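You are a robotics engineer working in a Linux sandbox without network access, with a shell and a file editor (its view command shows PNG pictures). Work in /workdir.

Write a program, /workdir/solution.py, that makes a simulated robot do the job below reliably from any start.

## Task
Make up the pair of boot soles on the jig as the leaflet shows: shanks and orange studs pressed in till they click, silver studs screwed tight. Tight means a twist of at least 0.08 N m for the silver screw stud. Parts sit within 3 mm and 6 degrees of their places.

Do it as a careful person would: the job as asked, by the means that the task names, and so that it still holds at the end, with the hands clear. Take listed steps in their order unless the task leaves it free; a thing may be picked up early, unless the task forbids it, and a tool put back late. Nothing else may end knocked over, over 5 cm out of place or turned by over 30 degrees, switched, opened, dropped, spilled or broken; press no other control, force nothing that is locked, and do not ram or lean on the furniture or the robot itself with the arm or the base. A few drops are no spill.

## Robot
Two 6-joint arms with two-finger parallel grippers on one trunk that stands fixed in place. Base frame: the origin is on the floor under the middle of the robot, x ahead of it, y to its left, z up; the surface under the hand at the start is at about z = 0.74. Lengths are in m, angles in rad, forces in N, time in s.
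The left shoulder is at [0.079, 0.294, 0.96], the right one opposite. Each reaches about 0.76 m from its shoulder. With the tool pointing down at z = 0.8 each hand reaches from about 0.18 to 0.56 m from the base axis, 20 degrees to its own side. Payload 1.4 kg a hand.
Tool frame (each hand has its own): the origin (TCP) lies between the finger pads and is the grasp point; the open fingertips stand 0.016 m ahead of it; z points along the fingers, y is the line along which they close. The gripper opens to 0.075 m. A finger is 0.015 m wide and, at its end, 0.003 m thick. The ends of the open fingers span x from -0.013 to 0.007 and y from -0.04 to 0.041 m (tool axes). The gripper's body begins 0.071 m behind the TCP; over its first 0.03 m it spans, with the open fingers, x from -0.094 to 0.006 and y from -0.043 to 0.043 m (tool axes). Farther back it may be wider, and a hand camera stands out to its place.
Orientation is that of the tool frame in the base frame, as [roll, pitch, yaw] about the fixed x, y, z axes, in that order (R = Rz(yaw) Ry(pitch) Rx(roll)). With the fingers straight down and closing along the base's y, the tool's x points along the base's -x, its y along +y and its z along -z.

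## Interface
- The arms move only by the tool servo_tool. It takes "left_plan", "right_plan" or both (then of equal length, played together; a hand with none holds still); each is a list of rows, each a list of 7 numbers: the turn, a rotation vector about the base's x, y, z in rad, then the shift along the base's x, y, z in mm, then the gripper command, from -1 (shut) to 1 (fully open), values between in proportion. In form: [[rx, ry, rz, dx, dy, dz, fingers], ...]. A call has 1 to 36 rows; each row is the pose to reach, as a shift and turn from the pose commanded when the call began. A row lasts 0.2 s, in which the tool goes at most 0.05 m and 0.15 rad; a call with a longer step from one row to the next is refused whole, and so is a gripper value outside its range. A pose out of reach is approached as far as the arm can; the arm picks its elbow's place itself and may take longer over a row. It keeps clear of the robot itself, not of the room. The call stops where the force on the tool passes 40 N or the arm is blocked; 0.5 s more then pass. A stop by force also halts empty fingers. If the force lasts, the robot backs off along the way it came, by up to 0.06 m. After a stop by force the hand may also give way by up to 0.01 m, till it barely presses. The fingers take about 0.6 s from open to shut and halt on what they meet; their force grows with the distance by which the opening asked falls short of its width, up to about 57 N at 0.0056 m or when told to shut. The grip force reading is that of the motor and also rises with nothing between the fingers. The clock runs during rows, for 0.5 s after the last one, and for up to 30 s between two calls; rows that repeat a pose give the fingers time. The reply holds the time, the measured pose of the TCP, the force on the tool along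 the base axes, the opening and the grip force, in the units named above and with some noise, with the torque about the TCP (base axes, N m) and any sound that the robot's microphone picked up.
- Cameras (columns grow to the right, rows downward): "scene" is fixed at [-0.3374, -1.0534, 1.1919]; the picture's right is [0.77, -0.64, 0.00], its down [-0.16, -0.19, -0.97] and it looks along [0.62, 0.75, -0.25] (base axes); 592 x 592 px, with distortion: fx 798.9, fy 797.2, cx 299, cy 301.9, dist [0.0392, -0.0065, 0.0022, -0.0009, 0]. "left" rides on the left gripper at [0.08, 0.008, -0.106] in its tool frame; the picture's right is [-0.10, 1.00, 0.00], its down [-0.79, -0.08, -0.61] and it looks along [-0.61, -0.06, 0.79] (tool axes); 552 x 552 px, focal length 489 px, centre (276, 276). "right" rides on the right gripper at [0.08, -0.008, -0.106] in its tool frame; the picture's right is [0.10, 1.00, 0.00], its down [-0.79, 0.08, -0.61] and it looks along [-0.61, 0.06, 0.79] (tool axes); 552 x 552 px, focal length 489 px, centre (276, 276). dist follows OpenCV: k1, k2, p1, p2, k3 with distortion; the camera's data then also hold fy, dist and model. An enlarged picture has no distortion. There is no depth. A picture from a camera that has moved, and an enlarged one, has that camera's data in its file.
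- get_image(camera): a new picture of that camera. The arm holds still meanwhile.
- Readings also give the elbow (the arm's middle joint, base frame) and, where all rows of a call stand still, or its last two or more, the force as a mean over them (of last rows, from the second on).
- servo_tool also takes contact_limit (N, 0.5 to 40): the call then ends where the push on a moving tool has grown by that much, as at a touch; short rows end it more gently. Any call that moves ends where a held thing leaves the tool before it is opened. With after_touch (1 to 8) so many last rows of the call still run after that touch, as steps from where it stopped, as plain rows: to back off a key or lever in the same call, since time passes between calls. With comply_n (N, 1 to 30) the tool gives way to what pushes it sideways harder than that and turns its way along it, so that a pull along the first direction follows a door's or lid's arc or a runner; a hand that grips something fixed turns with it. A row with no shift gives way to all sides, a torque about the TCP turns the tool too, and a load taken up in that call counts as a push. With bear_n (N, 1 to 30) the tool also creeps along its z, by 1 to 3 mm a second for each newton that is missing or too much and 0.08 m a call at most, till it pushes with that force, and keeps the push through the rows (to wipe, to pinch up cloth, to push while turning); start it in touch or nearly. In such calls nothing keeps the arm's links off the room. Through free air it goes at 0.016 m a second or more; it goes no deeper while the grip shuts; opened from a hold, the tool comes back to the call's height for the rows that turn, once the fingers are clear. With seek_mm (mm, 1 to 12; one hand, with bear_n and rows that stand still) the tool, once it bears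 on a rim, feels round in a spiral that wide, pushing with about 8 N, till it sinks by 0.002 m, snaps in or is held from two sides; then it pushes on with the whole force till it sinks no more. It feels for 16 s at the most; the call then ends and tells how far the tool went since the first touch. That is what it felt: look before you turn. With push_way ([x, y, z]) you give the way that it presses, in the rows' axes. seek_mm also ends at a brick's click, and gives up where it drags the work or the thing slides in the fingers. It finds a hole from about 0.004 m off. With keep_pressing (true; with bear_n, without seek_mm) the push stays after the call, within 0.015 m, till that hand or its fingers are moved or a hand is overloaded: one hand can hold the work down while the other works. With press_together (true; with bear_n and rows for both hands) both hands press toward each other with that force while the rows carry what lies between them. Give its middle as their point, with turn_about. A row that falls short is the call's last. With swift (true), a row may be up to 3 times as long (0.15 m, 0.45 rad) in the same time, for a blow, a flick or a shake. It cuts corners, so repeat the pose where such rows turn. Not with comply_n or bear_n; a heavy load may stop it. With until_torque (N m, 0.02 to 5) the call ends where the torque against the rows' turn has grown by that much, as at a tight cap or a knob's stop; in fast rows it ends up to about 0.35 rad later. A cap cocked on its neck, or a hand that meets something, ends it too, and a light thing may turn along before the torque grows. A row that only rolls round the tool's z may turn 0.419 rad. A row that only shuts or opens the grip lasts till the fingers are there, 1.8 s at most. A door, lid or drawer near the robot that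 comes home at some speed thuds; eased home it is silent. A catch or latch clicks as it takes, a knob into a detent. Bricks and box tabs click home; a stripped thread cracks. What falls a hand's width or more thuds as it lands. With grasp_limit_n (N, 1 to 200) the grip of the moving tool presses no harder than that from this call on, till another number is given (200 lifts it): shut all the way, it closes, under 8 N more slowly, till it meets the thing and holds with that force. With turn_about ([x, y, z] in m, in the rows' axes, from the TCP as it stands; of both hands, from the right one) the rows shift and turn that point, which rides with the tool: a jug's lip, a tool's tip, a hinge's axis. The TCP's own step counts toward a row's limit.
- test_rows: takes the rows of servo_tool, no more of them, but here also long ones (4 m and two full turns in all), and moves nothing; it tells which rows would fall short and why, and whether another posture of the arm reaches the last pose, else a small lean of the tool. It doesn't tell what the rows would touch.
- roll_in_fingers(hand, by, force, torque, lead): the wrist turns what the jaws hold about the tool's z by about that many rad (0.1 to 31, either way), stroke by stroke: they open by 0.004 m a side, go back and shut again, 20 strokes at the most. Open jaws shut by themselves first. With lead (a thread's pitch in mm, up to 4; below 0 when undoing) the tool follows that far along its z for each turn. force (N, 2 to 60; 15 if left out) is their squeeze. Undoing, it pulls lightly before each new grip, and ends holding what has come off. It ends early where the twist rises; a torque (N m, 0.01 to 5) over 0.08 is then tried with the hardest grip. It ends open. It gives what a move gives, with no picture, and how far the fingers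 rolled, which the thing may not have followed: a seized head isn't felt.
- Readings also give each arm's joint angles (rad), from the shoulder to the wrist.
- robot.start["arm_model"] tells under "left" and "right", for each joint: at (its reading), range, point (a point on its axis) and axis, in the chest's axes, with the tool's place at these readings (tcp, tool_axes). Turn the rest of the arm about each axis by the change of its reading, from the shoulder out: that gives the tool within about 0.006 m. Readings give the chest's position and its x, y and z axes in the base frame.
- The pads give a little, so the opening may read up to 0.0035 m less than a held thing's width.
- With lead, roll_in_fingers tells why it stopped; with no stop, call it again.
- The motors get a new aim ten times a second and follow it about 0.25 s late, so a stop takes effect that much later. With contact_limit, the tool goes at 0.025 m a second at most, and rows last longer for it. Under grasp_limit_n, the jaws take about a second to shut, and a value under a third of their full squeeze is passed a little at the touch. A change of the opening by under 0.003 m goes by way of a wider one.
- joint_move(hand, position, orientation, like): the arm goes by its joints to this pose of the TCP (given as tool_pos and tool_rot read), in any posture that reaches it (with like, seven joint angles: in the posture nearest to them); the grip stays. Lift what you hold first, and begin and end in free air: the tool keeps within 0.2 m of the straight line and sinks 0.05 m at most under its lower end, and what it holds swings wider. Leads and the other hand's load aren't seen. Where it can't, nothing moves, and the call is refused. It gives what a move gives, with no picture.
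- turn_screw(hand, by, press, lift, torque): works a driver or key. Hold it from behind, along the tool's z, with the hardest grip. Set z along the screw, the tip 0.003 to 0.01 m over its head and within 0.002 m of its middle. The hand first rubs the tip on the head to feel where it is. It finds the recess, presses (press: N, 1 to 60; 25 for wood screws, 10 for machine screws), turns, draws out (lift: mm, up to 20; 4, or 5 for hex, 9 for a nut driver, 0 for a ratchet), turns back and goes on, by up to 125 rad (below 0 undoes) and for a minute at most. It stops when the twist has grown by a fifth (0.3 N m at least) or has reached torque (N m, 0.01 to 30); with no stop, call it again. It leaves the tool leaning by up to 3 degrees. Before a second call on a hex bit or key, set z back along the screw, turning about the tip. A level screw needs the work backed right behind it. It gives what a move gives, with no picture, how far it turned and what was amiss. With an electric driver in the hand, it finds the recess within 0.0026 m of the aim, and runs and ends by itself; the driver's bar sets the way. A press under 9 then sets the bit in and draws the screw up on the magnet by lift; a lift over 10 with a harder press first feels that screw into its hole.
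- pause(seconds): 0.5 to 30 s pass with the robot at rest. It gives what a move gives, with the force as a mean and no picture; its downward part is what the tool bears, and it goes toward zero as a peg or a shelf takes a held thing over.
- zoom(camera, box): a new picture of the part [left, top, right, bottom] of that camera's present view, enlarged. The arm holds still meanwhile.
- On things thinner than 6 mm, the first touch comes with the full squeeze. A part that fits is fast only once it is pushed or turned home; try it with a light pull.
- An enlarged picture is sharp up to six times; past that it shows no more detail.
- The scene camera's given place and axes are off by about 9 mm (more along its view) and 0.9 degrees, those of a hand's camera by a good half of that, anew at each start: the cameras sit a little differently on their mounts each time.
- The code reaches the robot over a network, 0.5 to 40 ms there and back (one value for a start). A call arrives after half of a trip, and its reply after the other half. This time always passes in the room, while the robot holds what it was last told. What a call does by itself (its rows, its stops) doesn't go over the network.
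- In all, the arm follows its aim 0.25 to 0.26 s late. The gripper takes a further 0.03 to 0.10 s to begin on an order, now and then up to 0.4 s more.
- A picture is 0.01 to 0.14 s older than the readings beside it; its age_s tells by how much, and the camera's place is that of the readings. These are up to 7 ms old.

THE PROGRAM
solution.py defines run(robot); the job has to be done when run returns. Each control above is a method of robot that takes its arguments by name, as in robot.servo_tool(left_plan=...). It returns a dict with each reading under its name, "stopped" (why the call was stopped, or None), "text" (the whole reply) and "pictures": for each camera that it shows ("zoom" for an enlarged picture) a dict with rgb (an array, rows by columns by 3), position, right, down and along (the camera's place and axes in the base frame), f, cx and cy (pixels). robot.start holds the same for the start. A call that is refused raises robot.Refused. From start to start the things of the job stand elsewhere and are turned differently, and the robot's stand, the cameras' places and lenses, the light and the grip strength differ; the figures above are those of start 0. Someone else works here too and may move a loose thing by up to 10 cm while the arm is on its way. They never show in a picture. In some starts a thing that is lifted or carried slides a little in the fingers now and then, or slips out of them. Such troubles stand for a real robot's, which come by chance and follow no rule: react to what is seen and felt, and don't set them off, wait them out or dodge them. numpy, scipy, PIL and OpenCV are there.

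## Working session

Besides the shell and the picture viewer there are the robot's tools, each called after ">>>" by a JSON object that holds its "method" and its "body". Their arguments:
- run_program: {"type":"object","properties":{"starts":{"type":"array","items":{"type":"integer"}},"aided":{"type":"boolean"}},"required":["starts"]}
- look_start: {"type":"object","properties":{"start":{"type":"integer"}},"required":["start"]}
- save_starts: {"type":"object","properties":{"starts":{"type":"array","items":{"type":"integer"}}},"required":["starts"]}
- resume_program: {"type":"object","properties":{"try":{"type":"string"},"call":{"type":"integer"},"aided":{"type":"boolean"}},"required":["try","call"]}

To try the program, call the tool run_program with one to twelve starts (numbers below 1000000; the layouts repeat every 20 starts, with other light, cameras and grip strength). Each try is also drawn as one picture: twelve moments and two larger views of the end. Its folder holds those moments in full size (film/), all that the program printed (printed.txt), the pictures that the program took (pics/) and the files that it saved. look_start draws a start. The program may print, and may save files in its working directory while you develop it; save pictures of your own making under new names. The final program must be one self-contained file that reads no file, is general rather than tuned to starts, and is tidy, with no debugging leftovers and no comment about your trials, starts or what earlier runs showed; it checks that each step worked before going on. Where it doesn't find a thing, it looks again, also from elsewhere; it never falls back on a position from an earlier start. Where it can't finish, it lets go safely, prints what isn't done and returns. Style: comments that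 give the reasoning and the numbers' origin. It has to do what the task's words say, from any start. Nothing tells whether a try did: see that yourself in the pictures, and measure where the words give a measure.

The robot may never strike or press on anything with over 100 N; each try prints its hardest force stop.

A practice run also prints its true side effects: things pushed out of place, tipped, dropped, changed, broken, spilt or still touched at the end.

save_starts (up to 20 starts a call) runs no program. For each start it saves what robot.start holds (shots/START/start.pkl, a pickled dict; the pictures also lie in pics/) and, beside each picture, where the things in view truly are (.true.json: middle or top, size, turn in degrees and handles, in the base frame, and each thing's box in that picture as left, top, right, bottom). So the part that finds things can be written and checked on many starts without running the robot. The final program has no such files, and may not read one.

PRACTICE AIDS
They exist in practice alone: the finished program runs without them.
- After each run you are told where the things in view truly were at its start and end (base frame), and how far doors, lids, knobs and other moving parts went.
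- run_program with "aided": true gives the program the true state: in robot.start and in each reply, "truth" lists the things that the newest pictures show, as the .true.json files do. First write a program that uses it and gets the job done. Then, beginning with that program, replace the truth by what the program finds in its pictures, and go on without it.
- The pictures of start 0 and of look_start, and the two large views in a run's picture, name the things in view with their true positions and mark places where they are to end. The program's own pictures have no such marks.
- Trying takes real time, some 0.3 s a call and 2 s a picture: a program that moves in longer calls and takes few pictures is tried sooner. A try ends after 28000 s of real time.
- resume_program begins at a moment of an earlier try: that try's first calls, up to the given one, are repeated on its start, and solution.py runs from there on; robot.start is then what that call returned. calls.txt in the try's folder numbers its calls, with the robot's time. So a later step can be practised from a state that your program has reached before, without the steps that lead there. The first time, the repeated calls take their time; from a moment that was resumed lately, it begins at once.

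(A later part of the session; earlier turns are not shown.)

```bash
cd /workdir; cat src/d_joints.py src/e_arm.py
```

```text
# ---------------------------------------------------------------- the arms

class Joints:
    """One arm's kinematics, from the model that the robot gives."""

    USED = [0, 1, 3, 4, 5, 6]       # the third of the seven joints is a dummy
    # Straighter than this the elbow gains under 10 mm of reach, and the robot's own solver balks.
    STRAIGHTEST = 0.6

    def __init__(self, model, chest):
        self.home = np.array(model["at"])[self.USED]
        self.low, self.high = (np.array(model["range"])[self.USED] + [0.04, -0.04]).T
        self.low[2] = self.STRAIGHTEST
        self.points = at(chest, model["point"])[self.USED]
        axes = np.array(model["axis"])[self.USED] @ chest[:3, :3].T
        self.axes = axes / norm(axes, axis=1)[:, None]
        self.tool = chest @ pose(model["tcp"], squared(np.array(model["tool_axes"]).T))

    def forward(self, q):
        """The tool's pose, and how it shifts and turns with each joint."""
        T, axes, points = np.eye(4), [], []
        for axis, point, angle in zip(self.axes, self.points, q - self.home):
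            axes.append(T[:3, :3] @ axis)
            points.append(at(T, point))
            T = T @ about(point, axis * angle)
        T = T @ self.tool
        return T, np.vstack([np.cross(axes, T[:3, 3] - points).T, np.transpose(axes)])

    def place(self, q):
        return self.forward(q)[0]

    def solve(self, T, q, limits=True):
        """Joint angles for a pose, starting from q. Out of reach, the lean gives way before the place."""
        weight = np.array([1, 1, 1, 0.1, 0.1, 0.1])
        low, high = (self.low, self.high) if limits else (-np.inf, np.inf)
        for _ in range(40):
            now, J = self.forward(q)
            e, J = weight * gap(now, T), weight[:, None] * J
            step = np.linalg.solve(J.T @ J + 1e-6 * np.eye(6), J.T @ e)
            free = ~((q <= low) & (step < 0) | (q >= high) & (step > 0))
            step = np.linalg.solve((J * free).T @ (J * free) + 1e-6 * np.eye(6), (J * free).T @ e)
            q = np.clip(q + step * min(1, 0.3 / max(abs(step).max(), 1e-9)), low, high)
            if abs(step).max() < 1e-4:
                break
        return q


def camera_pose(picture):
    return pose(picture["position"], squared(np.array([picture[k] for k in ("right", "down", "along")]).T))


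class Arm:
    """One arm with its camera. `read` is the tool's pose as the motors tell it, T as it truly is."""

    # What the readings do not show, and how large it may be: an offset in each joint, the droop
    # of the three pitch joints at full reach, and a lean of the whole arm.
    ERROR_SPREAD = np.array([1.5, 1.5, 1.5, 2, 2.5, 2.5, 1, 1, 1, 1, 1.5]) * DEG
    # The first joint has some 3 mm of play and the others stick. Coming down at this slant, always
    # outward and round the same way, leaves every joint in the same state at each arrival.
    SLANT = 0.3
    STIFFNESS = np.array([80, 80, 80, 13, 11, 11])      # N m per rad: torque readings over the joints' lag
    TRAVEL_Z = TABLE_Z + 0.085      # of the TCP: fingers and load clear the pins by 25 mm or more

    def __init__(self, robot, side):
        start = robot.start
        self.robot, self.side, self.sign = robot, side, SIDES[side]
        chest = pose(start["chest position"], squared(np.transpose(start["chest axes"])))
        self.joints = Joints(start["arm_model"][side], chest)
        self.errors = np.zeros(len(self.ERROR_SPREAD))
        self.note(start)
        self.sent, self.grip, self.heard = self.read, 1.0, ""
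        self.mount = inv(self.read) @ camera_pose(start["pictures"][side])

    def note(self, reply):
        self.reply = reply
        self.opening = reply[self.side + "_grip_width"]
        self.read = pose(reply[self.side + "_tool_pos"],
                         Rotation.from_euler("xyz", reply[self.side + "_tool_rot"]).as_matrix())
        self.q = self.joints.solve(self.read, np.array(reply[self.side + "_joint angles"])[Joints.USED], False)

    @property
    def T(self):
        return self.truly(self.q, self.errors)

    def truly(self, q, errors):
        lever = -self.joints.forward(q)[1][2, 1:4] / 0.4
        T = self.joints.place(q + errors[:6] + np.r_[0, errors[6:9] * lever, 0, 0])
        return about(self.joints.points[0], [*errors[9:], 0]) @ T

    def angles(self, T):
        """The joint readings at which the tool truly has this pose, or comes nearest to it."""
        q = self.joints.solve(T, self.joints.home)
        for _ in range(2):
            q = self.joints.solve(nudged(T, gap(self.truly(q, self.errors), self.joints.place(q))), q)
        return q

    def aim(self, T):
        return self.joints.place(self.angles(T))

    def reaches(self, T):
        """With 6 mm to spare, for what the next picture may add."""
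        T = pose(self.outward(T) * 6 * MM) @ T
        miss = gap(self.truly(self.angles(T), self.errors), T)
        return norm(miss[:3]) < 0.5 * MM and norm(miss[3:]) < 0.4 * DEG

    def bearing(self, T):
        """The heading from the shoulder to a pose."""
        x, y, _ = T[:3, 3] - self.joints.points[0]
        return np.arctan2(y, x)

    def outward(self, T):
        return rot(UP * self.bearing(T))[:, 0]

    def over(self, T, height):
        """The pose on the slanted way down to T."""
        return pose(rot(UP * self.bearing(T)) @ [-self.SLANT, self.sign * self.SLANT, 1] * height) @ T

    def send(self, poses, **options):
        """Plays commanded poses, one a row, and returns why the call stopped early, if it did."""
        self.heard = ""
        for first in range(0, len(poses), 36):
            part = poses[first:first + 36]
            steps = [gap(self.sent, T) for T in part]
            rows = [[float(x) for x in (*s[3:], *s[:3] / MM, self.grip)] for s in steps]
            self.note(self.robot.servo_tool(**{self.side + "_plan": rows}, **options))
            self.heard += str(self.reply.get("heard") or "")
            self.sent = part[-1]
            if self.reply["stopped"]:
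                self.sent = self.read
                return self.reply["stopped"]

    def play(self, poses):
        """Ends with two rows at rest, so that the readings hold for the next picture."""
        stopped = self.send(poses + poses[-1:] * 2)
        if stopped:
            raise Trouble(f"the {self.side} arm was stopped: {stopped}")

    @staticmethod
    def rows_for(start, end, pace):
        way = gap(start, end)
        return int(max(norm(way[:3]) / pace, norm(way[3:]) / 0.125)) + 1

    def line(self, start, end, pace):
        """Commanded poses along a straight line, all within reach."""
        n, poses, q = self.rows_for(start, end, pace), [], self.q
        for t in np.arange(1, n) / n:
            q = self.joints.solve(nudged(start, gap(start, end) * t), q)
            poses.append(self.joints.place(q))
        return poses + [end]

    def swing(self, start, end):
        """Commanded poses on the joints' own way, which never winds the wrist past its stops; kept from sagging."""
        a, b = (self.joints.solve(T, self.joints.home) for T in (start, end))
        floor, fine = min(start[2, 3], end[2, 3]), []
        for q in np.linspace(a, b, 100):
            T = self.joints.place(q)
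            fine.append(self.joints.place(self.joints.solve(raised(T, max(0, floor - T[2, 3])), q)))
        poses = [start]
        for T, following in zip(fine, fine[1:] + [end]):
            if self.rows_for(poses[-1], following, 45 * MM) > 1:
                poses += self.line(poses[-1], T, 45 * MM)
        return poses[1:] + self.line(poses[-1], end, 45 * MM)

    def go(self, T):
        """Up, across and down the slant to T, to within the few millimetres that the arm trails."""
        def high(T):
            return self.aim(raised(T, max(0, self.TRAVEL_Z - T[2, 3])))
        lead, poses = self.over(T, 25 * MM), [self.sent]
        if self.T[2, 3] < self.TRAVEL_Z:        # slowly at first, while pegs or pins may still be in their holes
            poses += self.line(poses[-1], self.aim(raised(self.T, 20 * MM)), 7 * MM)
        way = gap(self.T, lead)
        if norm(way[:2]) > 25 * MM or norm(way[3:]) > 15 * DEG:
            poses += self.line(poses[-1], high(raised(self.T, 20 * MM)), 25 * MM)
            poses += self.swing(poses[-1], high(lead))
        poses += self.line(poses[-1], self.aim(lead), 25 * MM)
        self.play(poses[1:] + self.line(poses[-1], self.aim(T), 7 * MM))

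    def creep(self, *stops):
        """Through poses close by. The command keeps the lead that it has over the tool."""
        poses = [self.sent]
        for T in stops:
            end = self.joints.place(self.joints.solve(nudged(self.sent, gap(self.T, T)), self.q))
            poses += self.line(poses[-1], end, 3 * MM)
        self.play(poses[1:])

    def press(self, rest, point, force):
        """Pushes down at a point with this force beyond the command `rest`.

        A command that simply lies lower would send so soft an arm skating outward. Instead each
        joint's command leads by just the torque that the force needs, over its stiffness."""
        T, J = self.joints.forward(self.q)
        load = np.r_[-UP, np.cross(point - self.T[:3, 3], -UP)] * force
        end = self.joints.place(self.joints.solve(rest, self.q, False) + J.T @ load / self.STIFFNESS)
        return self.send(self.line(self.sent, end, 12 * MM) + [end] * 2)

    def twist(self):
        """The torque against a clockwise turn, seen from above."""
        return self.reply[self.side + "_ft_torque"][2]

    def set_jaws(self, width):
        """Takes effect with the next rows."""
        self.grip = float(np.clip(2 * width / FULL_OPENING - 1, -1, 1))

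    def jaws(self, width):
        self.set_jaws(width)
        self.send([self.sent] * 3)

    def look(self):
        picture = self.robot.get_image(camera=self.side)["pictures"][self.side]
        view = View(picture, self.T @ self.mount)
        hide_gripper(view, self.T, self.opening)
        return view

    def find_mount(self, view):
        """The camera's pose on the gripper, from the outline of the fingers in its picture."""
        bare, marks = View(view.picture, self.mount), finger_marks(self.opening)
        # The camera may sit 15 mm and a degree off its drawn place.
        fit = Fit(bare, lambda *_: [marks], np.eye(4), slack(6, 8, 0.35, 0.35), self.mount[:3, 3], search=48)
        return inv(fit.T) @ self.mount if fit.share > 0.7 else None

    def calibrate(self, sightings):
        """Finds the arm's errors from sightings (thing, its z, joint readings, its pose in the camera's
        frame): a thing lies level, and in one place from wherever it is seen."""
        n, things = len(self.errors), sorted({s[0] for s in sightings})
        spread = np.array([0.8 * MM, 0.8 * MM, 0.4 * MM, 0.2 * DEG, 0.2 * DEG, 0.2 * DEG])
        first = {k: self.truly(q, self.errors) @ self.mount @ seen for k, _, q, seen in sightings}

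        def misses(x):
            places = dict(zip(things, x[n:].reshape(-1, 3)))
            return np.concatenate([x[:n] / self.ERROR_SPREAD] + [
                gap(flat(*places[k][:2], z, places[k][2]), self.truly(q, x[:n]) @ self.mount @ seen) / spread
                for k, z, q, seen in sightings])
        x = np.concatenate([self.errors] + [[*first[k][:2, 3], yaw_of(first[k])] for k in things])
        x = least_squares(misses, x, loss="soft_l1", f_scale=3, xtol=1e-4, ftol=1e-4).x
        self.errors = x[:n]
```

```bash
cd /workdir; cat src/f_work.py; cat dev/harness.py dev/full.py dev/cfg.py
```

```text
# ---------------------------------------------------------------- the work

class Worker:
    """One arm, which makes up the sole on its side, and what it has found out.

    `fitted`, shared by both, lists what is on the jig as (part, seat in the jig's frame)."""

    # Where to aim at each try to get pegs into holes, in mm along and across the camera's line of
    # sight, which tells depth worst. The chamfers catch within 1.6 mm.
    AIMS = [(0, 0), (1.5, 0), (-1.5, 0), (0, 1.5), (0, -1.5), (3, 0), (-3, 0)]

    def __init__(self, robot, side, fitted):
        self.arm, self.side, self.sign, self.fitted = Arm(robot, side), side, SIDES[side], fitted
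        self.sole = SOLES[side]
        self.jig = self.tray = None
        self.loose = []                     # (part, pose) of what was last seen lying about
        self.part = self.held = None        # what is in the hand, and its pose in the tool's frame
        self.parked = False

    def park(self):
        if not self.parked:
            self.arm.go(hand_pose(np.array([0.3, self.sign * 0.36, TABLE_Z + 0.2]), 0, 0))
        self.parked = True

    # ---- finding things

    def search(self, what, spot, first):
        """Looks down at the bench from one place after another, until spot(view) finds the thing."""
        places = [(x, self.sign * y) for x in (0.43, 0.33, 0.53) for y in (0.3, 0.4, 0.18, 0.06, -0.04)]
        self.arm.set_jaws(FULL_OPENING)
        for x, y in [first] + sorted(places, key=lambda p: norm(np.subtract(p, first))):
            self.arm.go(hand_pose(np.array([x, y, TABLE_Z + 0.16]), 0, 15 * DEG * (x > 0.5)))
            found = spot(self.arm.look())
            if found is not None:
                return found
        raise Trouble(f"the {self.side} hand did not find the {what}")

    def jig_marks(self, sides):
        """What shows of the jig on these sides: the printed outline, or the sole that covers it."""
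        seated, prints = [part for part, _ in self.fitted], {side: print_marks(side) for side in sides}
        return lambda view, T: [m for side in sides for m in (
            [m.placed(sole_seat(side)) for m in SOLES[side].marks(view, T @ sole_seat(side))]
            if SOLES[side] in seated else [prints[side]])]

    def survey(self):
        """Finds the sole and the jig, and from several views of them the errors of camera and arm."""
        arm, s, sightings, mounts = self.arm, self.sign, [], []

        def keep(thing, z, fit):
            sightings.append((thing, z, arm.q, inv(fit.view.camera) @ fit.T @ pose(MIDDLE)))
            mounts.append(arm.find_mount(fit.view))

        def place(thing):
            _, _, q, seen = [sighting for sighting in sightings if sighting[0] == thing][0]
            return arm.truly(q, arm.errors) @ arm.mount @ seen @ pose(-MIDDLE)

        def look_round(thing, z, marks, views):
            for point, heading, tilt in views:
                T = place(thing)
                arm.go(hand_pose(at(T, np.array(point) * MM), yaw_of(T) + heading * DEG, tilt * DEG))
                fit = Fit(arm.look(), marks, T, slack(8, 8, 2, 2), MIDDLE, 40)
                if good(fit, 100, 0.7):
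                    keep(thing, z, fit)

        keep("sole", BOARD_Z + SOLE_THICK, self.search(self.sole.name, self.sole.sight, (0.42, s * 0.4)))
        look_round("sole", BOARD_Z + SOLE_THICK, self.sole.marks, [((40, 0, 50), 0, 42)])
        keep("jig", JIG_Z, self.search("jig", sight_jig, (0.41, s * 0.04)))
        look_round("jig", JIG_Z, self.jig_marks(SIDES), [((0, s * 50, 100), -s * 85, 15), ((100, s * 50, 75), -s * 25, 43)])
        mounts = [m for m in mounts if m is not None]
        if len(sightings) < 4 or not mounts:
            raise Trouble(f"the {self.side} camera did not see enough to calibrate its arm")
        arm.mount = nudged(arm.mount, np.median([gap(arm.mount, m) for m in mounts], axis=0))
        arm.calibrate(sightings)
        self.jig, self.tray = place("jig"), place("sole")
        self.loose = [(self.sole, self.tray)]

        # A held sole hides its pins and nearly all of the print. So the jig is measured now, with
        # the empty hand, in the very posture in which the sole will be brought.
        seat = raised(self.jig @ sole_seat(self.side), HEEL_PIN)
        arm.go(arm.over(self.grip_at(seat @ self.sole.waist, self.tilt_for(self.sole, sole_seat(self.side))), 8 * MM))
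        fit = Fit(arm.look(), self.jig_marks(SIDES), self.jig, slack(3, 2, 0.7, 1), MIDDLE, 20)
        if not good(fit, 60, 0.7):
            raise Trouble(f"the {self.side} hand did not see the jig from close by")
        self.jig = fit.T

    def locate(self, part):
        """The nearest loose part of this kind; looks for it if none is known."""
        def known():
            return min((T for kind, T in self.loose if kind is part), key=lambda T: T[0, 3], default=None)

        def spot(view):
            kinds = [part] if part is self.sole else [BAR, SHANK, ORANGE, SILVER]
            self.loose = [(kind, T) for kind in kinds for T in kind.find(view) if not self.on_jig(T)]
            return known()
        # The small parts stand in line some 130 mm inward of where the sole lay.
        inward = 0 if part is self.sole else -self.sign * 130 * MM
        return known() if known() is not None else self.search(part.name, spot, at(self.tray, [-50 * MM, inward, 0])[:2])

    def on_jig(self, T):
        x, y, _ = at(inv(self.jig), T[:3, 3]) - MIDDLE
        return abs(x) < 0.14 and abs(y) < 0.11

    # ---- taking

    @staticmethod
    def grip_at(waist, tilt, skew=0.0, roll=0.0, opening=0.0):
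        """The tool's pose with the lower fingertip 2 mm over the ground that a part rests on."""
        point = waist[:3, 3] + UP * (2 * MM + abs(np.sin(roll)) * opening / 2)
        corner = CORNER * [min(1, tilt / (45 * DEG)) ** 2, 1, 1]       # upright fingers take it in their middle
        return hand_pose(point + UP * (CORNER - corner)[0] * np.sin(tilt), yaw_of(waist) + skew, tilt, roll, corner)

    def tilt_for(self, part, seat):
        """The least lean of the fingers with which the arm reaches this seat."""
        waist = raised(self.jig @ seat @ part.waist, part.pins[0][1])
        for tilt in np.arange(part.least_tilt, 50, 2) * DEG:
            if self.arm.reaches(self.grip_at(waist, tilt)):
                break
        return tilt

    @staticmethod
    def opening_for(part, skew, roll):
        """9 mm to spare on each side; less when the fingers lean sideways, as one then stands high."""
        return min(FULL_OPENING, (part.width + 25 * MM * abs(np.sin(skew))) / np.cos(skew) + (12 if roll else 18) * MM
                   + FULL_OPENING * (part.width > 0.04))

    def plan_grip(self, part, T, tilt):
        """The turn by which to take a part, and the tilt, skew and roll of the fingers: within reach,
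        near the tilt asked, and with no other part in the camera's way."""
        arm, options = self.arm, []
        others = np.array([P[:3, 3] - T[:3, 3] for _, P in self.loose if P is not T]).reshape(-1, 3)
        for turn in np.arange(0, 2 * np.pi - 1e-6, part.period):
            waist = T @ pose(R=rot(UP * turn)) @ part.waist
            off = wrap(yaw_of(waist) - arm.bearing(waist))
            in_line = np.clip(1 - abs(others @ waist[:3, 1]) / (16 * MM), 0, 1).sum()
            if abs(off) < 150 * DEG:
                options += [(abs(off) / DEG / 10 + 5 * in_line + more + skew + 3 * roll, turn, tilt + more * DEG,
                             -np.sign(off) * skew * DEG, -np.sign(off) * roll * DEG)
                            for more in range(0, max(1, 45 - int(tilt / DEG)), 2) for skew in part.skews for roll in part.rolls]
        for _, turn, *grip in sorted(options):
            waist = T @ pose(R=rot(UP * turn)) @ part.waist
            if arm.reaches(self.grip_at(waist, *grip)):
                return turn, grip
        raise Trouble(f"the {part.name} lies out of the {self.side} hand's reach")

    def take(self, part, tilt):
        arm = self.arm
        T = self.locate(part)
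        turn, grip = self.plan_grip(part, T, tilt)
        self.loose = [(kind, P) for kind, P in self.loose if P is not T]
        opening = self.opening_for(part, *grip[1:])
        T = first = T @ pose(R=rot(UP * turn))

        def tool():
            return self.grip_at(T @ part.waist, *grip, opening)

        def see():
            fit = Fit(arm.look(), part.marks, flat(*T[:2, 3], first[2, 3], yaw_of(T)), slack(2, 0.5, 0.3, 2), part.middle, 20)
            if not good(fit, 30, 0.5) or norm(gap(first, fit.T)[:3]) > 8 * MM:
                self.loose = []
                raise Trouble(f"the {part.name} is no longer where it was seen")
            return fit.T
        arm.set_jaws(opening)
        arm.go(arm.over(tool(), 22 * MM))
        T = see()
        arm.creep(arm.over(tool(), 5 * MM))
        T = see()
        arm.creep(tool())
        arm.jaws(0)
        if abs(arm.opening - part.width) > 4 * MM:
            arm.jaws(opening)
            self.loose = []
            raise Trouble(f"the fingers closed to {arm.opening / MM:.0f} mm on the {part.name}")
        # The closing fingers centre the part and square it up.
        waist = inv(arm.T) @ flat(*(T @ part.waist)[:3, 3], heading_of(arm.T))
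        waist[1, 3] = 0
        self.part, self.held = part, waist @ inv(part.waist)

    # ---- putting

    def carried(self):
        return self.arm.T @ self.held

    def see_work(self, jig, sides, room):
        """Measures the part in the hand and the jig in one picture; returns the jig."""
        arm, part = self.arm, self.part
        if arm.opening < part.width - 4 * MM:
            raise Trouble(f"the {part.name} slipped out of the fingers")
        view = arm.look()
        # Between the pads it can slide and pitch, but hardly anything else.
        fit = Fit(view, part.carried, self.carried(), np.array([1.2 * MM, 0.6 * MM, 1.5 * MM, 2 * DEG, 3 * DEG, 1.5 * DEG]),
                  part.waist[:3, 3], 24)
        if not good(fit, 20, 0.4):
            raise Trouble(f"the {part.name} does not show in the fingers as it should")
        # A small part's size tells its distance poorly: that is kept from the grip, and later felt.
        sight = fit.T[:3, 3] - view.camera[:3, 3]
        farther = norm(self.carried()[:3, 3] - view.camera[:3, 3]) / norm(sight) - 1
        self.held = inv(arm.T) @ pose(sight * farther * part.pegged) @ fit.T
        part.hide(view, fit.T)
        for kind, seat in self.fitted:
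            if kind not in SOLES.values():
                kind.hide(view, jig @ seat)
        fit = Fit(view, self.jig_marks(sides), jig, room, MIDDLE, 20 if room[0] > 1 * MM else 4)
        if part is not self.sole and not good(fit, 50, 0.5):
            raise Trouble(f"the {self.side} hand does not see the sole under the {part.name}")
        return fit.T

    def misses(self, seat):
        """How far each of the held part's pegs or holes is from its place."""
        points = np.array([point for point, _ in self.part.pins])
        return at(self.carried(), points) - at(seat, points)

    def enter(self, seat, sides):
        """Brings the held part down until its pegs are in their holes, or its holes on their pins.
        Returns the seat as last seen."""
        arm, part, jig = self.arm, self.part, self.jig
        mouths = sorted({height for _, height in part.pins}, reverse=True)

        def see():
            if part is self.sole:
                return self.see_work(self.jig, sides, slack(0.5, 0.5, 0.2, 0.2))
            return self.see_work(jig, sides, slack(3, 2, 1, 1))

        def tool(height, beside=np.zeros(3)):
            return pose(beside) @ raised(jig @ seat, height) @ inv(self.held)

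        def slide_in(mouth):
            """Resting lightly on the rim, slides to where the picture shows the hole, then to places round it."""
            nonlocal jig
            aims = [rot(UP * heading_of(arm.T)) @ [*aim, 0] * MM for aim in self.AIMS]
            for _ in range(14):
                misses = self.misses(jig @ seat)
                if misses[:, 2].max() < mouth - part.entered:
                    return True
                if norm(misses[:, :2] - aims[0][:2], axis=1).max() < 0.6 * MM:
                    aims = aims[1:] + aims[:1]
                arm.creep(tool(min(mouth, misses[:, 2].mean()) - 1.5 * MM, aims[0]))
                jig = see()

        for _ in range(3):
            # Pegs are first set down 5 mm beside their holes, where the touch tells their height exactly.
            beside = rot(UP * arm.bearing(jig @ seat)) @ [-3.5, self.sign * 3.5, 0] * MM * part.pegged
            arm.go(arm.over(tool(mouths[0], beside), 12 * MM))
            jig = see()
            if part.pegged:
                arm.creep(tool(mouths[0], beside))
                arm.press(arm.sent, self.carried()[:3, 3], 1.5)
                jig = see()
                sight = self.carried()[:3, 3] - (arm.T @ arm.mount)[:3, 3]
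                short = PEG_LENGTH - self.misses(jig @ seat)[:, 2].min()
                self.held = inv(arm.T) @ pose(sight * short / sight[2]) @ self.carried()
            else:
                arm.creep(arm.over(tool(mouths[0]), 3.5 * MM))
                jig = see()
            for mouth in mouths:
                if not part.pegged:
                    arm.creep(tool(mouth), tool(mouth - 6 * MM))
                    jig = see()
                if not slide_in(mouth):
                    break
            else:
                return jig @ seat
        raise Trouble(f"the {part.name} did not find its place")

    def let_go(self):
        self.arm.jaws(self.part.width + 12 * MM)
        self.part = self.held = None

    def lay(self, part, seat):
        """A sole or the bar: onto the pins, and down until it rests."""
        arm = self.arm
        self.take(part, self.tilt_for(part, seat))
        seat = self.enter(seat, SIDES)
        arm.creep(raised(seat, -2 * MM) @ inv(self.held))
        self.let_go()

    def press_in(self, part, seat):
        """A shank or an orange stud: pushes harder and harder until it clicks."""
        arm = self.arm
        self.take(part, self.tilt_for(part, seat))
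        self.enter(seat, [self.side])
        rest, heard = arm.sent, arm.heard
        for force in (4, 7, 10, 13, 16):
            stopped = arm.press(rest, self.carried()[:3, 3], force)
            heard += arm.heard
            if stopped or "snap" in heard:
                break
        if not stopped:
            arm.press(rest, self.carried()[:3, 3], 0)
        if "snap" not in heard:
            raise Trouble(f"the {part.name} did not click")
        self.let_go()

    def screw_in(self, part, seat):
        """A silver stud: half turns with a light grip, then a measured twist."""
        arm = self.arm
        self.take(part, part.least_tilt * DEG)
        seat = self.enter(seat, [self.side])
        axis, lead = seat[:3, 3], gap(arm.read, arm.sent)[:3] * [0, 0, 1]
        for stroke in range(16):
            start = raised(seat, max(0, 5.8 - 0.5 * stroke) * MM) @ inv(self.held)
            if stroke:
                lead = np.clip(lead + 0.6 * gap(arm.T, start)[:3], -4 * MM, 4 * MM)
            path = [pose(lead) @ arm.aim(about(axis, -UP * a) @ start) for a in np.linspace(0, np.pi, 25)]
            arm.jaws(12 * MM)
            if arm.send(path[2::2], until_torque=0.15, swift=True) if stroke < 10 else arm.send(path[1:], until_torque=0.15):
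                for _ in range(4):
                    arm.send([about(axis, -UP * 0.02) @ arm.sent] * 3)
                    if arm.twist() > 0.22:
                        arm.send([arm.read])
                        return self.let_go()
            arm.set_jaws(26 * MM)
            arm.send([arm.sent] + path[::-2] + path[:1], swift=True)
        raise Trouble(f"the {part.name} did not get tight")

    # ---- the leaflet's steps

    def seat_on_sole(self, xy, yaw):
        """A seat in the jig's frame; yaw(bearing) gives the heading of the fingers there."""
        seat = sole_seat(self.side) @ pose(on_sole(self.side, xy))
        return seat @ pose(R=rot(UP * yaw(self.arm.bearing(self.jig @ seat) - yaw_of(self.jig))))

    def steps(self, kind):
        if kind == "sole":
            return [(self.lay, self.sole, sole_seat(self.side))]
        if kind == "bar":
            return [(self.lay, BAR, flat(0, 0, SOLE_THICK, -self.sign * np.pi / 2))]
        if kind == "shank":
            return [(self.press_in, SHANK, self.seat_on_sole(np.mean(SHANK_HOLES, 0), lambda b: 0))]
        if kind == "orange":
            return [(self.press_in, ORANGE, self.seat_on_sole(xy, lambda b: b)) for xy in ORANGE_HOLES]
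        return [(self.screw_in, SILVER, self.seat_on_sole(xy, lambda b: b + np.pi / 2)) for xy in SILVER_HOLES]

# ======================= development harness =======================
import pickle as _pk, os as _os, time as _tm, sys as _sys, traceback as _tb
np.set_printoptions(precision=1,suppress=True,linewidth=220,formatter={'float':lambda x:'%.1f'%x})
_F=open('dev.txt','w',buffering=1)
def LOG(*a): print(*a,file=_F)
def mmdeg(g): return np.r_[g[:3]*1e3,g[3:6]/DEG,g[6:]]
class Rob:
    def __init__(s,r,n=0): s.r=r;s.n=n;s.pics=0;s.start=r.start;s.Refused=r.Refused;s.truth=r.start.get('truth')
    def __getattr__(s,k):
        f=getattr(s.r,k)
        def g(**kw):
            s.n+=1;t0=_tm.time();out=f(**kw)
            if 'truth' in out: s.truth=out['truth']
            if 'pictures' in out and out['pictures']: s.pics+=1
            fr=_sys._getframe(1);st=[]
            while fr and len(st)<4:
                if fr.f_code.co_name[0] not in '_<' and fr.f_code.co_name not in('play','see'): st.append(fr.f_code.co_name)
                fr=fr.f_back
            h='left' if 'left_plan' in kw or kw.get('hand')=='left' or kw.get('camera')=='left' else 'right'
            opt={a:b for a,b in kw.items() if not a.endswith('_plan')}
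            if k in('get_image','zoom'): LOG(f'#{s.n} pic {s.pics} {h}',st[1:3],'%.1fs'%(_tm.time()-t0));return out
            known=('mean force','stops so far','_tool_','_ft_','_grip','_joint a','_elbow','chest','truth','text','pictures','time_s','stopped','joints allow')
            extra={a:b for a,b in out.items() if not any(x in a for x in known)}
            rows=kw.get(h+'_plan')
            LOG(f'#{s.n} t={out.get("time_s")} {k if k!="servo_tool" else ""} {h}',"<".join(st[1:]),opt or '',(len(rows),np.array(rows[-1][3:6])) if rows else '','->',np.array(out[h+'_tool_pos'])*1e3,'F',out[h+'_ft_force'],'M',out[h+'_ft_torque'],'w',out[h+'_grip_width'],out[h+'_gripper_force'],out['stopped'] or '',extra or '','%.1fs'%(_tm.time()-t0))
            odd=[l for l in out['text'].split('\n') if not any(l.startswith(p) for p in('left_','right_','time_s','chest','left joints','right joints','truth'))]
            if odd: LOG('   TEXT',odd)
            return out
        return g
ROB=None
_fit0=Fit.__init__;_ov={}
def _fit(self,view,marks,guess,*a,**k):
    _fit0(self,view,marks,guess,*a,**k)
    who=_sys._getframe(1).f_code.co_name
    if who=='find_mount': LOG('   mount',round(self.share,2),mmdeg(self.x));return
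    LOG('   fit',who,'share %.2f n %d'%(self.share,self.count),'x',mmdeg(self.x),'doubt',mmdeg(self.doubt[:6]),'T',self.T[:3,3]*1e3,rotvec(self.T[:3,:3])/DEG)
    if _ov.get('n')!=ROB.pics: _ov.update(n=ROB.pics,A=cv2.resize(view.rgb,None,fx=2,fy=2,interpolation=cv2.INTER_CUBIC))
    A=_ov['A']
    for m,P,uv,n,_ in self.laid():
        off,ok=m.trace(view,uv,n,2)
        for u,o,kk in zip(uv,off,ok): cv2.circle(A,(int(u[0]*2),int(u[1]*2)),0,(0,255,0) if kk and abs(o)<1.2 else (255,0,255),2)
    cv2.imwrite('o%03d.jpg'%ROB.pics,A[...,::-1],[1,85])
Fit.__init__=_fit
_look0=Arm.look
def _look(self,*a,**k):
    v=_look0(self,*a,**k)
    _pk.dump(dict(pic=v.picture,camera=v.camera,T=self.T,q=self.q,opening=self.opening,side=self.side,truth=ROB.truth),open('v%03d.pkl'%ROB.pics,'wb'))
    return v
Arm.look=_look
_PARTS={p.name:p for p in [BAR,SHANK,ORANGE,SILVER,*SOLES.values()]}
def checkpoint(name,W):
    class P(_pk.Pickler):
        def persistent_id(s,o): return 'rob' if o is ROB else o.name if isinstance(o,Part) else None
    st={k:({a:b for a,b in vars(w).items() if a not in('arm',)},{a:b for a,b in vars(w.arm).items() if a not in('joints','reply')},vars(w.arm.joints)) for k,w in W.items()}
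    P(open(f'ck_{ROB.n}.pkl','wb')).dump(st);LOG('CHECKPOINT',name,ROB.n)
def restore(run,n):
    import glob
    class U(_pk.Unpickler):
        def persistent_load(s,i): return ROB if i=='rob' else _PARTS[i]
    out={}
    for k,(w,a,j) in U(open(glob.glob(f'/workdir/runs/{run}*/ck_{n}.pkl')[0],'rb')).load().items():
        W=Worker.__new__(Worker);W.__dict__.update(w)
        W.arm=Arm.__new__(Arm);W.arm.__dict__.update(a);W.arm.joints=Joints.__new__(Joints);W.arm.joints.__dict__.update(j);out[k]=W
    return out
_miss0=Worker.misses
def _miss(self,seat):
    m=_miss0(self,seat);R=rot(UP*self.arm.bearing(seat));LOG('   MISS',self.part.name,(m@R*1e3).round(1).tolist(),'lean',rotvec(self.carried()[:3,:3]@seat[:3,:3].T)/DEG,'held',self.held[:3,3]*1e3,'tilt %.1f'%(180-lean_of(self.arm.T)/DEG));return m
Worker.misses=_miss
_creep0=Arm.creep
def _creep(self,*stops,**k):
    w=gap(self.T,stops[-1]);R=rot(UP*self.bearing(self.T));_creep0(self,*stops,**k);e=gap(stops[-1],self.T)
    LOG('   CREEP',_sys._getframe(1).f_code.co_name,'way',w[:3]@R*1e3,w[3:]/DEG,'off',e[:3]@R*1e3,e[3:]/DEG)
Arm.creep=_creep
_send0=Arm.send;_MV=open('moves.pkl','wb')
def _send(self,poses,**k):
    q0=self.q;c0=self.joints.solve(self.sent,self.q,False)
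    out=_send0(self,poses,**k)
    prev=[T for T in poses if not np.allclose(T,poses[-1])]
    c=self.joints.solve(self.sent,self.q,False)
    _pk.dump(dict(n=ROB.n,side=self.side,q0=q0,c0=c0,q=self.q,c=c,cprev=self.joints.solve(prev[-1],self.q,False) if prev else c0,who=[_sys._getframe(i).f_code.co_name for i in(1,2)],rows=len(poses),opening=self.opening,out=out),_MV);_MV.flush()
    return out
Arm.send=_send
def zoomat(side,box): return ROB.zoom(camera=side,box=[int(b) for b in box])
ORDER=[('sole','right'),('sole','left'),('bar','right'),('shank','right'),('shank','left'),('orange','left'),('orange','right'),('silver','right'),('silver','left')]
def run(robot):
    global ROB
    ROB=Rob(robot,RESUME[1] if RESUME else 0)
    if RESUME: W=restore(*RESUME)
    else:
        fitted=[];W={s:Worker(ROB,s,fitted) for s in SIDES}
    def use(s):
        W['left' if s=='right' else 'right'].park();W[s].parked=False;return W[s]
    if not RESUME:
        for s in('left','right'):
            w=use(s);w.survey();LOG('errors',w.arm.errors/DEG,'mount',w.arm.mount[:3,3]*1e3,'jig',w.jig[:3,3]*1e3,rotvec(w.jig[:3,:3])/DEG)
        checkpoint('survey',W)
    fitted=W['left'].fitted;k=0
    for kind,s in ORDER:
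        for do,part,seat in W[s].steps(kind):
            k+=1
            if k<=len(fitted): continue
            if k>LAST: return
            LOG('=====',k,s,part.name,_tm.strftime('%H:%M:%S'))
            use(s);do(part,seat);fitted.append((part,seat));checkpoint(part.name,W)
    for w in W.values(): w.park()
RESUME=None;LAST=17
```

```bash
cd /workdir; sed -n '/def misses/,/def let_go/p' src_v2/f_work.py; cat dev/e13.py; cat sl.sh; ls runs
```

```text
    def misses(self, seat):
        """How far each of the held part's pegs or holes is from its place."""
        points = np.array([point for point, _ in self.part.pins])
        return at(self.carried(), points) - at(seat, points)

    def enter(self, seat, has_entered, sides):
        """Brings the held part down until its pegs are in their holes, or its holes on their pins.
        Returns the seat as last seen."""
        arm, part, jig = self.arm, self.part, self.jig
        mouths = sorted({height for _, height in part.pins}, reverse=True)
        room = slack(0.5, 0.5, 0.2, 0.2) if part is self.sole else slack(3, 2, 1, 1)
        for aim in self.AIMS:
            def tool(height, outward=0.0):
                T = raised(jig @ seat, height) @ inv(self.held)
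                return pose(rot(UP * heading_of(T)) @ [*aim, 0] * MM + arm.outward(T) * outward) @ T

            def see():
                return self.see_work(self.jig if part is self.sole else jig, sides, room)
            arm.go(arm.over(tool(mouths[0]), 12 * MM))
            jig = see()
            # Landing a little short and sweeping outward finds a hole that is up to 3 mm off that way.
            arm.creep(arm.over(tool(mouths[0], -0.8 * MM), 3.5 * MM))
            jig = see()
            for mouth in mouths:
                arm.creep(tool(mouth, -0.8 * MM), tool(mouth - 5 * MM, 1.7 * MM))
                jig = see()
                if not has_entered(self.misses(jig @ seat), mouth):
                    break
            else:
                return jig @ seat
        raise Trouble(f"the {part.name} did not find its place")

    def let_go(self):
def run(robot):
    global ROB
    ROB=Rob(robot,0);W={s:Worker(ROB,s,[]) for s in SIDES}
    arm=W['left'].arm;J=arm.joints;out=[];rng=np.random.default_rng(0)
    def rec(tag,c,pic=False):
        out.append(dict(tag=tag,c=c,q=arm.q,read=arm.read));_pk.dump(out,open('exp.pkl','wb'))
    rec('x',None)
    for pose0 in(hand_pose(np.array([.55,.12,.82]),0,25*DEG),hand_pose(np.array([.645,.12,.81]),0,42*DEG)):
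        arm.go(pose0);c0=J.solve(arm.sent,arm.q,False);T0=arm.sent;rec('go',c0)
        for _ in range(6): arm.send([T0]);rec('one',c0)
        for _ in range(4): arm.note(ROB.pause(seconds=.5));rec('pause',c0)
        for _ in range(4): arm.send([T0]*4);rec('four',c0)
        for name,hs in(('slow',(12,9,6,4,2.5,1.2,.5,0,0)),('fast',(12,6,0,0)),('mid',(12,9,6,3,0))):
            for rep in range(6):
                arm.send([arm.over(T0,h*MM) for h in (8,14)+hs]);rec(name,c0)
#!/bin/bash
# show the dev log of the newest (or given) run
R=$(ls -d /workdir/runs/${1}* | tail -1); date; echo $R; sed "s/'\(left\|right\)_mean force': \[[^]]*\],\? \?//g; s/{}//; s/<<module>//; s/array//g" $R/dev.txt | cut -c1-${2:-260}
002_start0
003_start8
004_start8
005_start8
006_start8
007_start0
008_start0
009_start0
009_start3
010_start8
011_start0
012_start0
013_start0
014_start0
015_start0
016_start0
017_start0
018_start0
019_start0
019_start1
020_start0
020_start1
020_start2
020_start3
020_start4
020_start5
021_start4
022_start4
```

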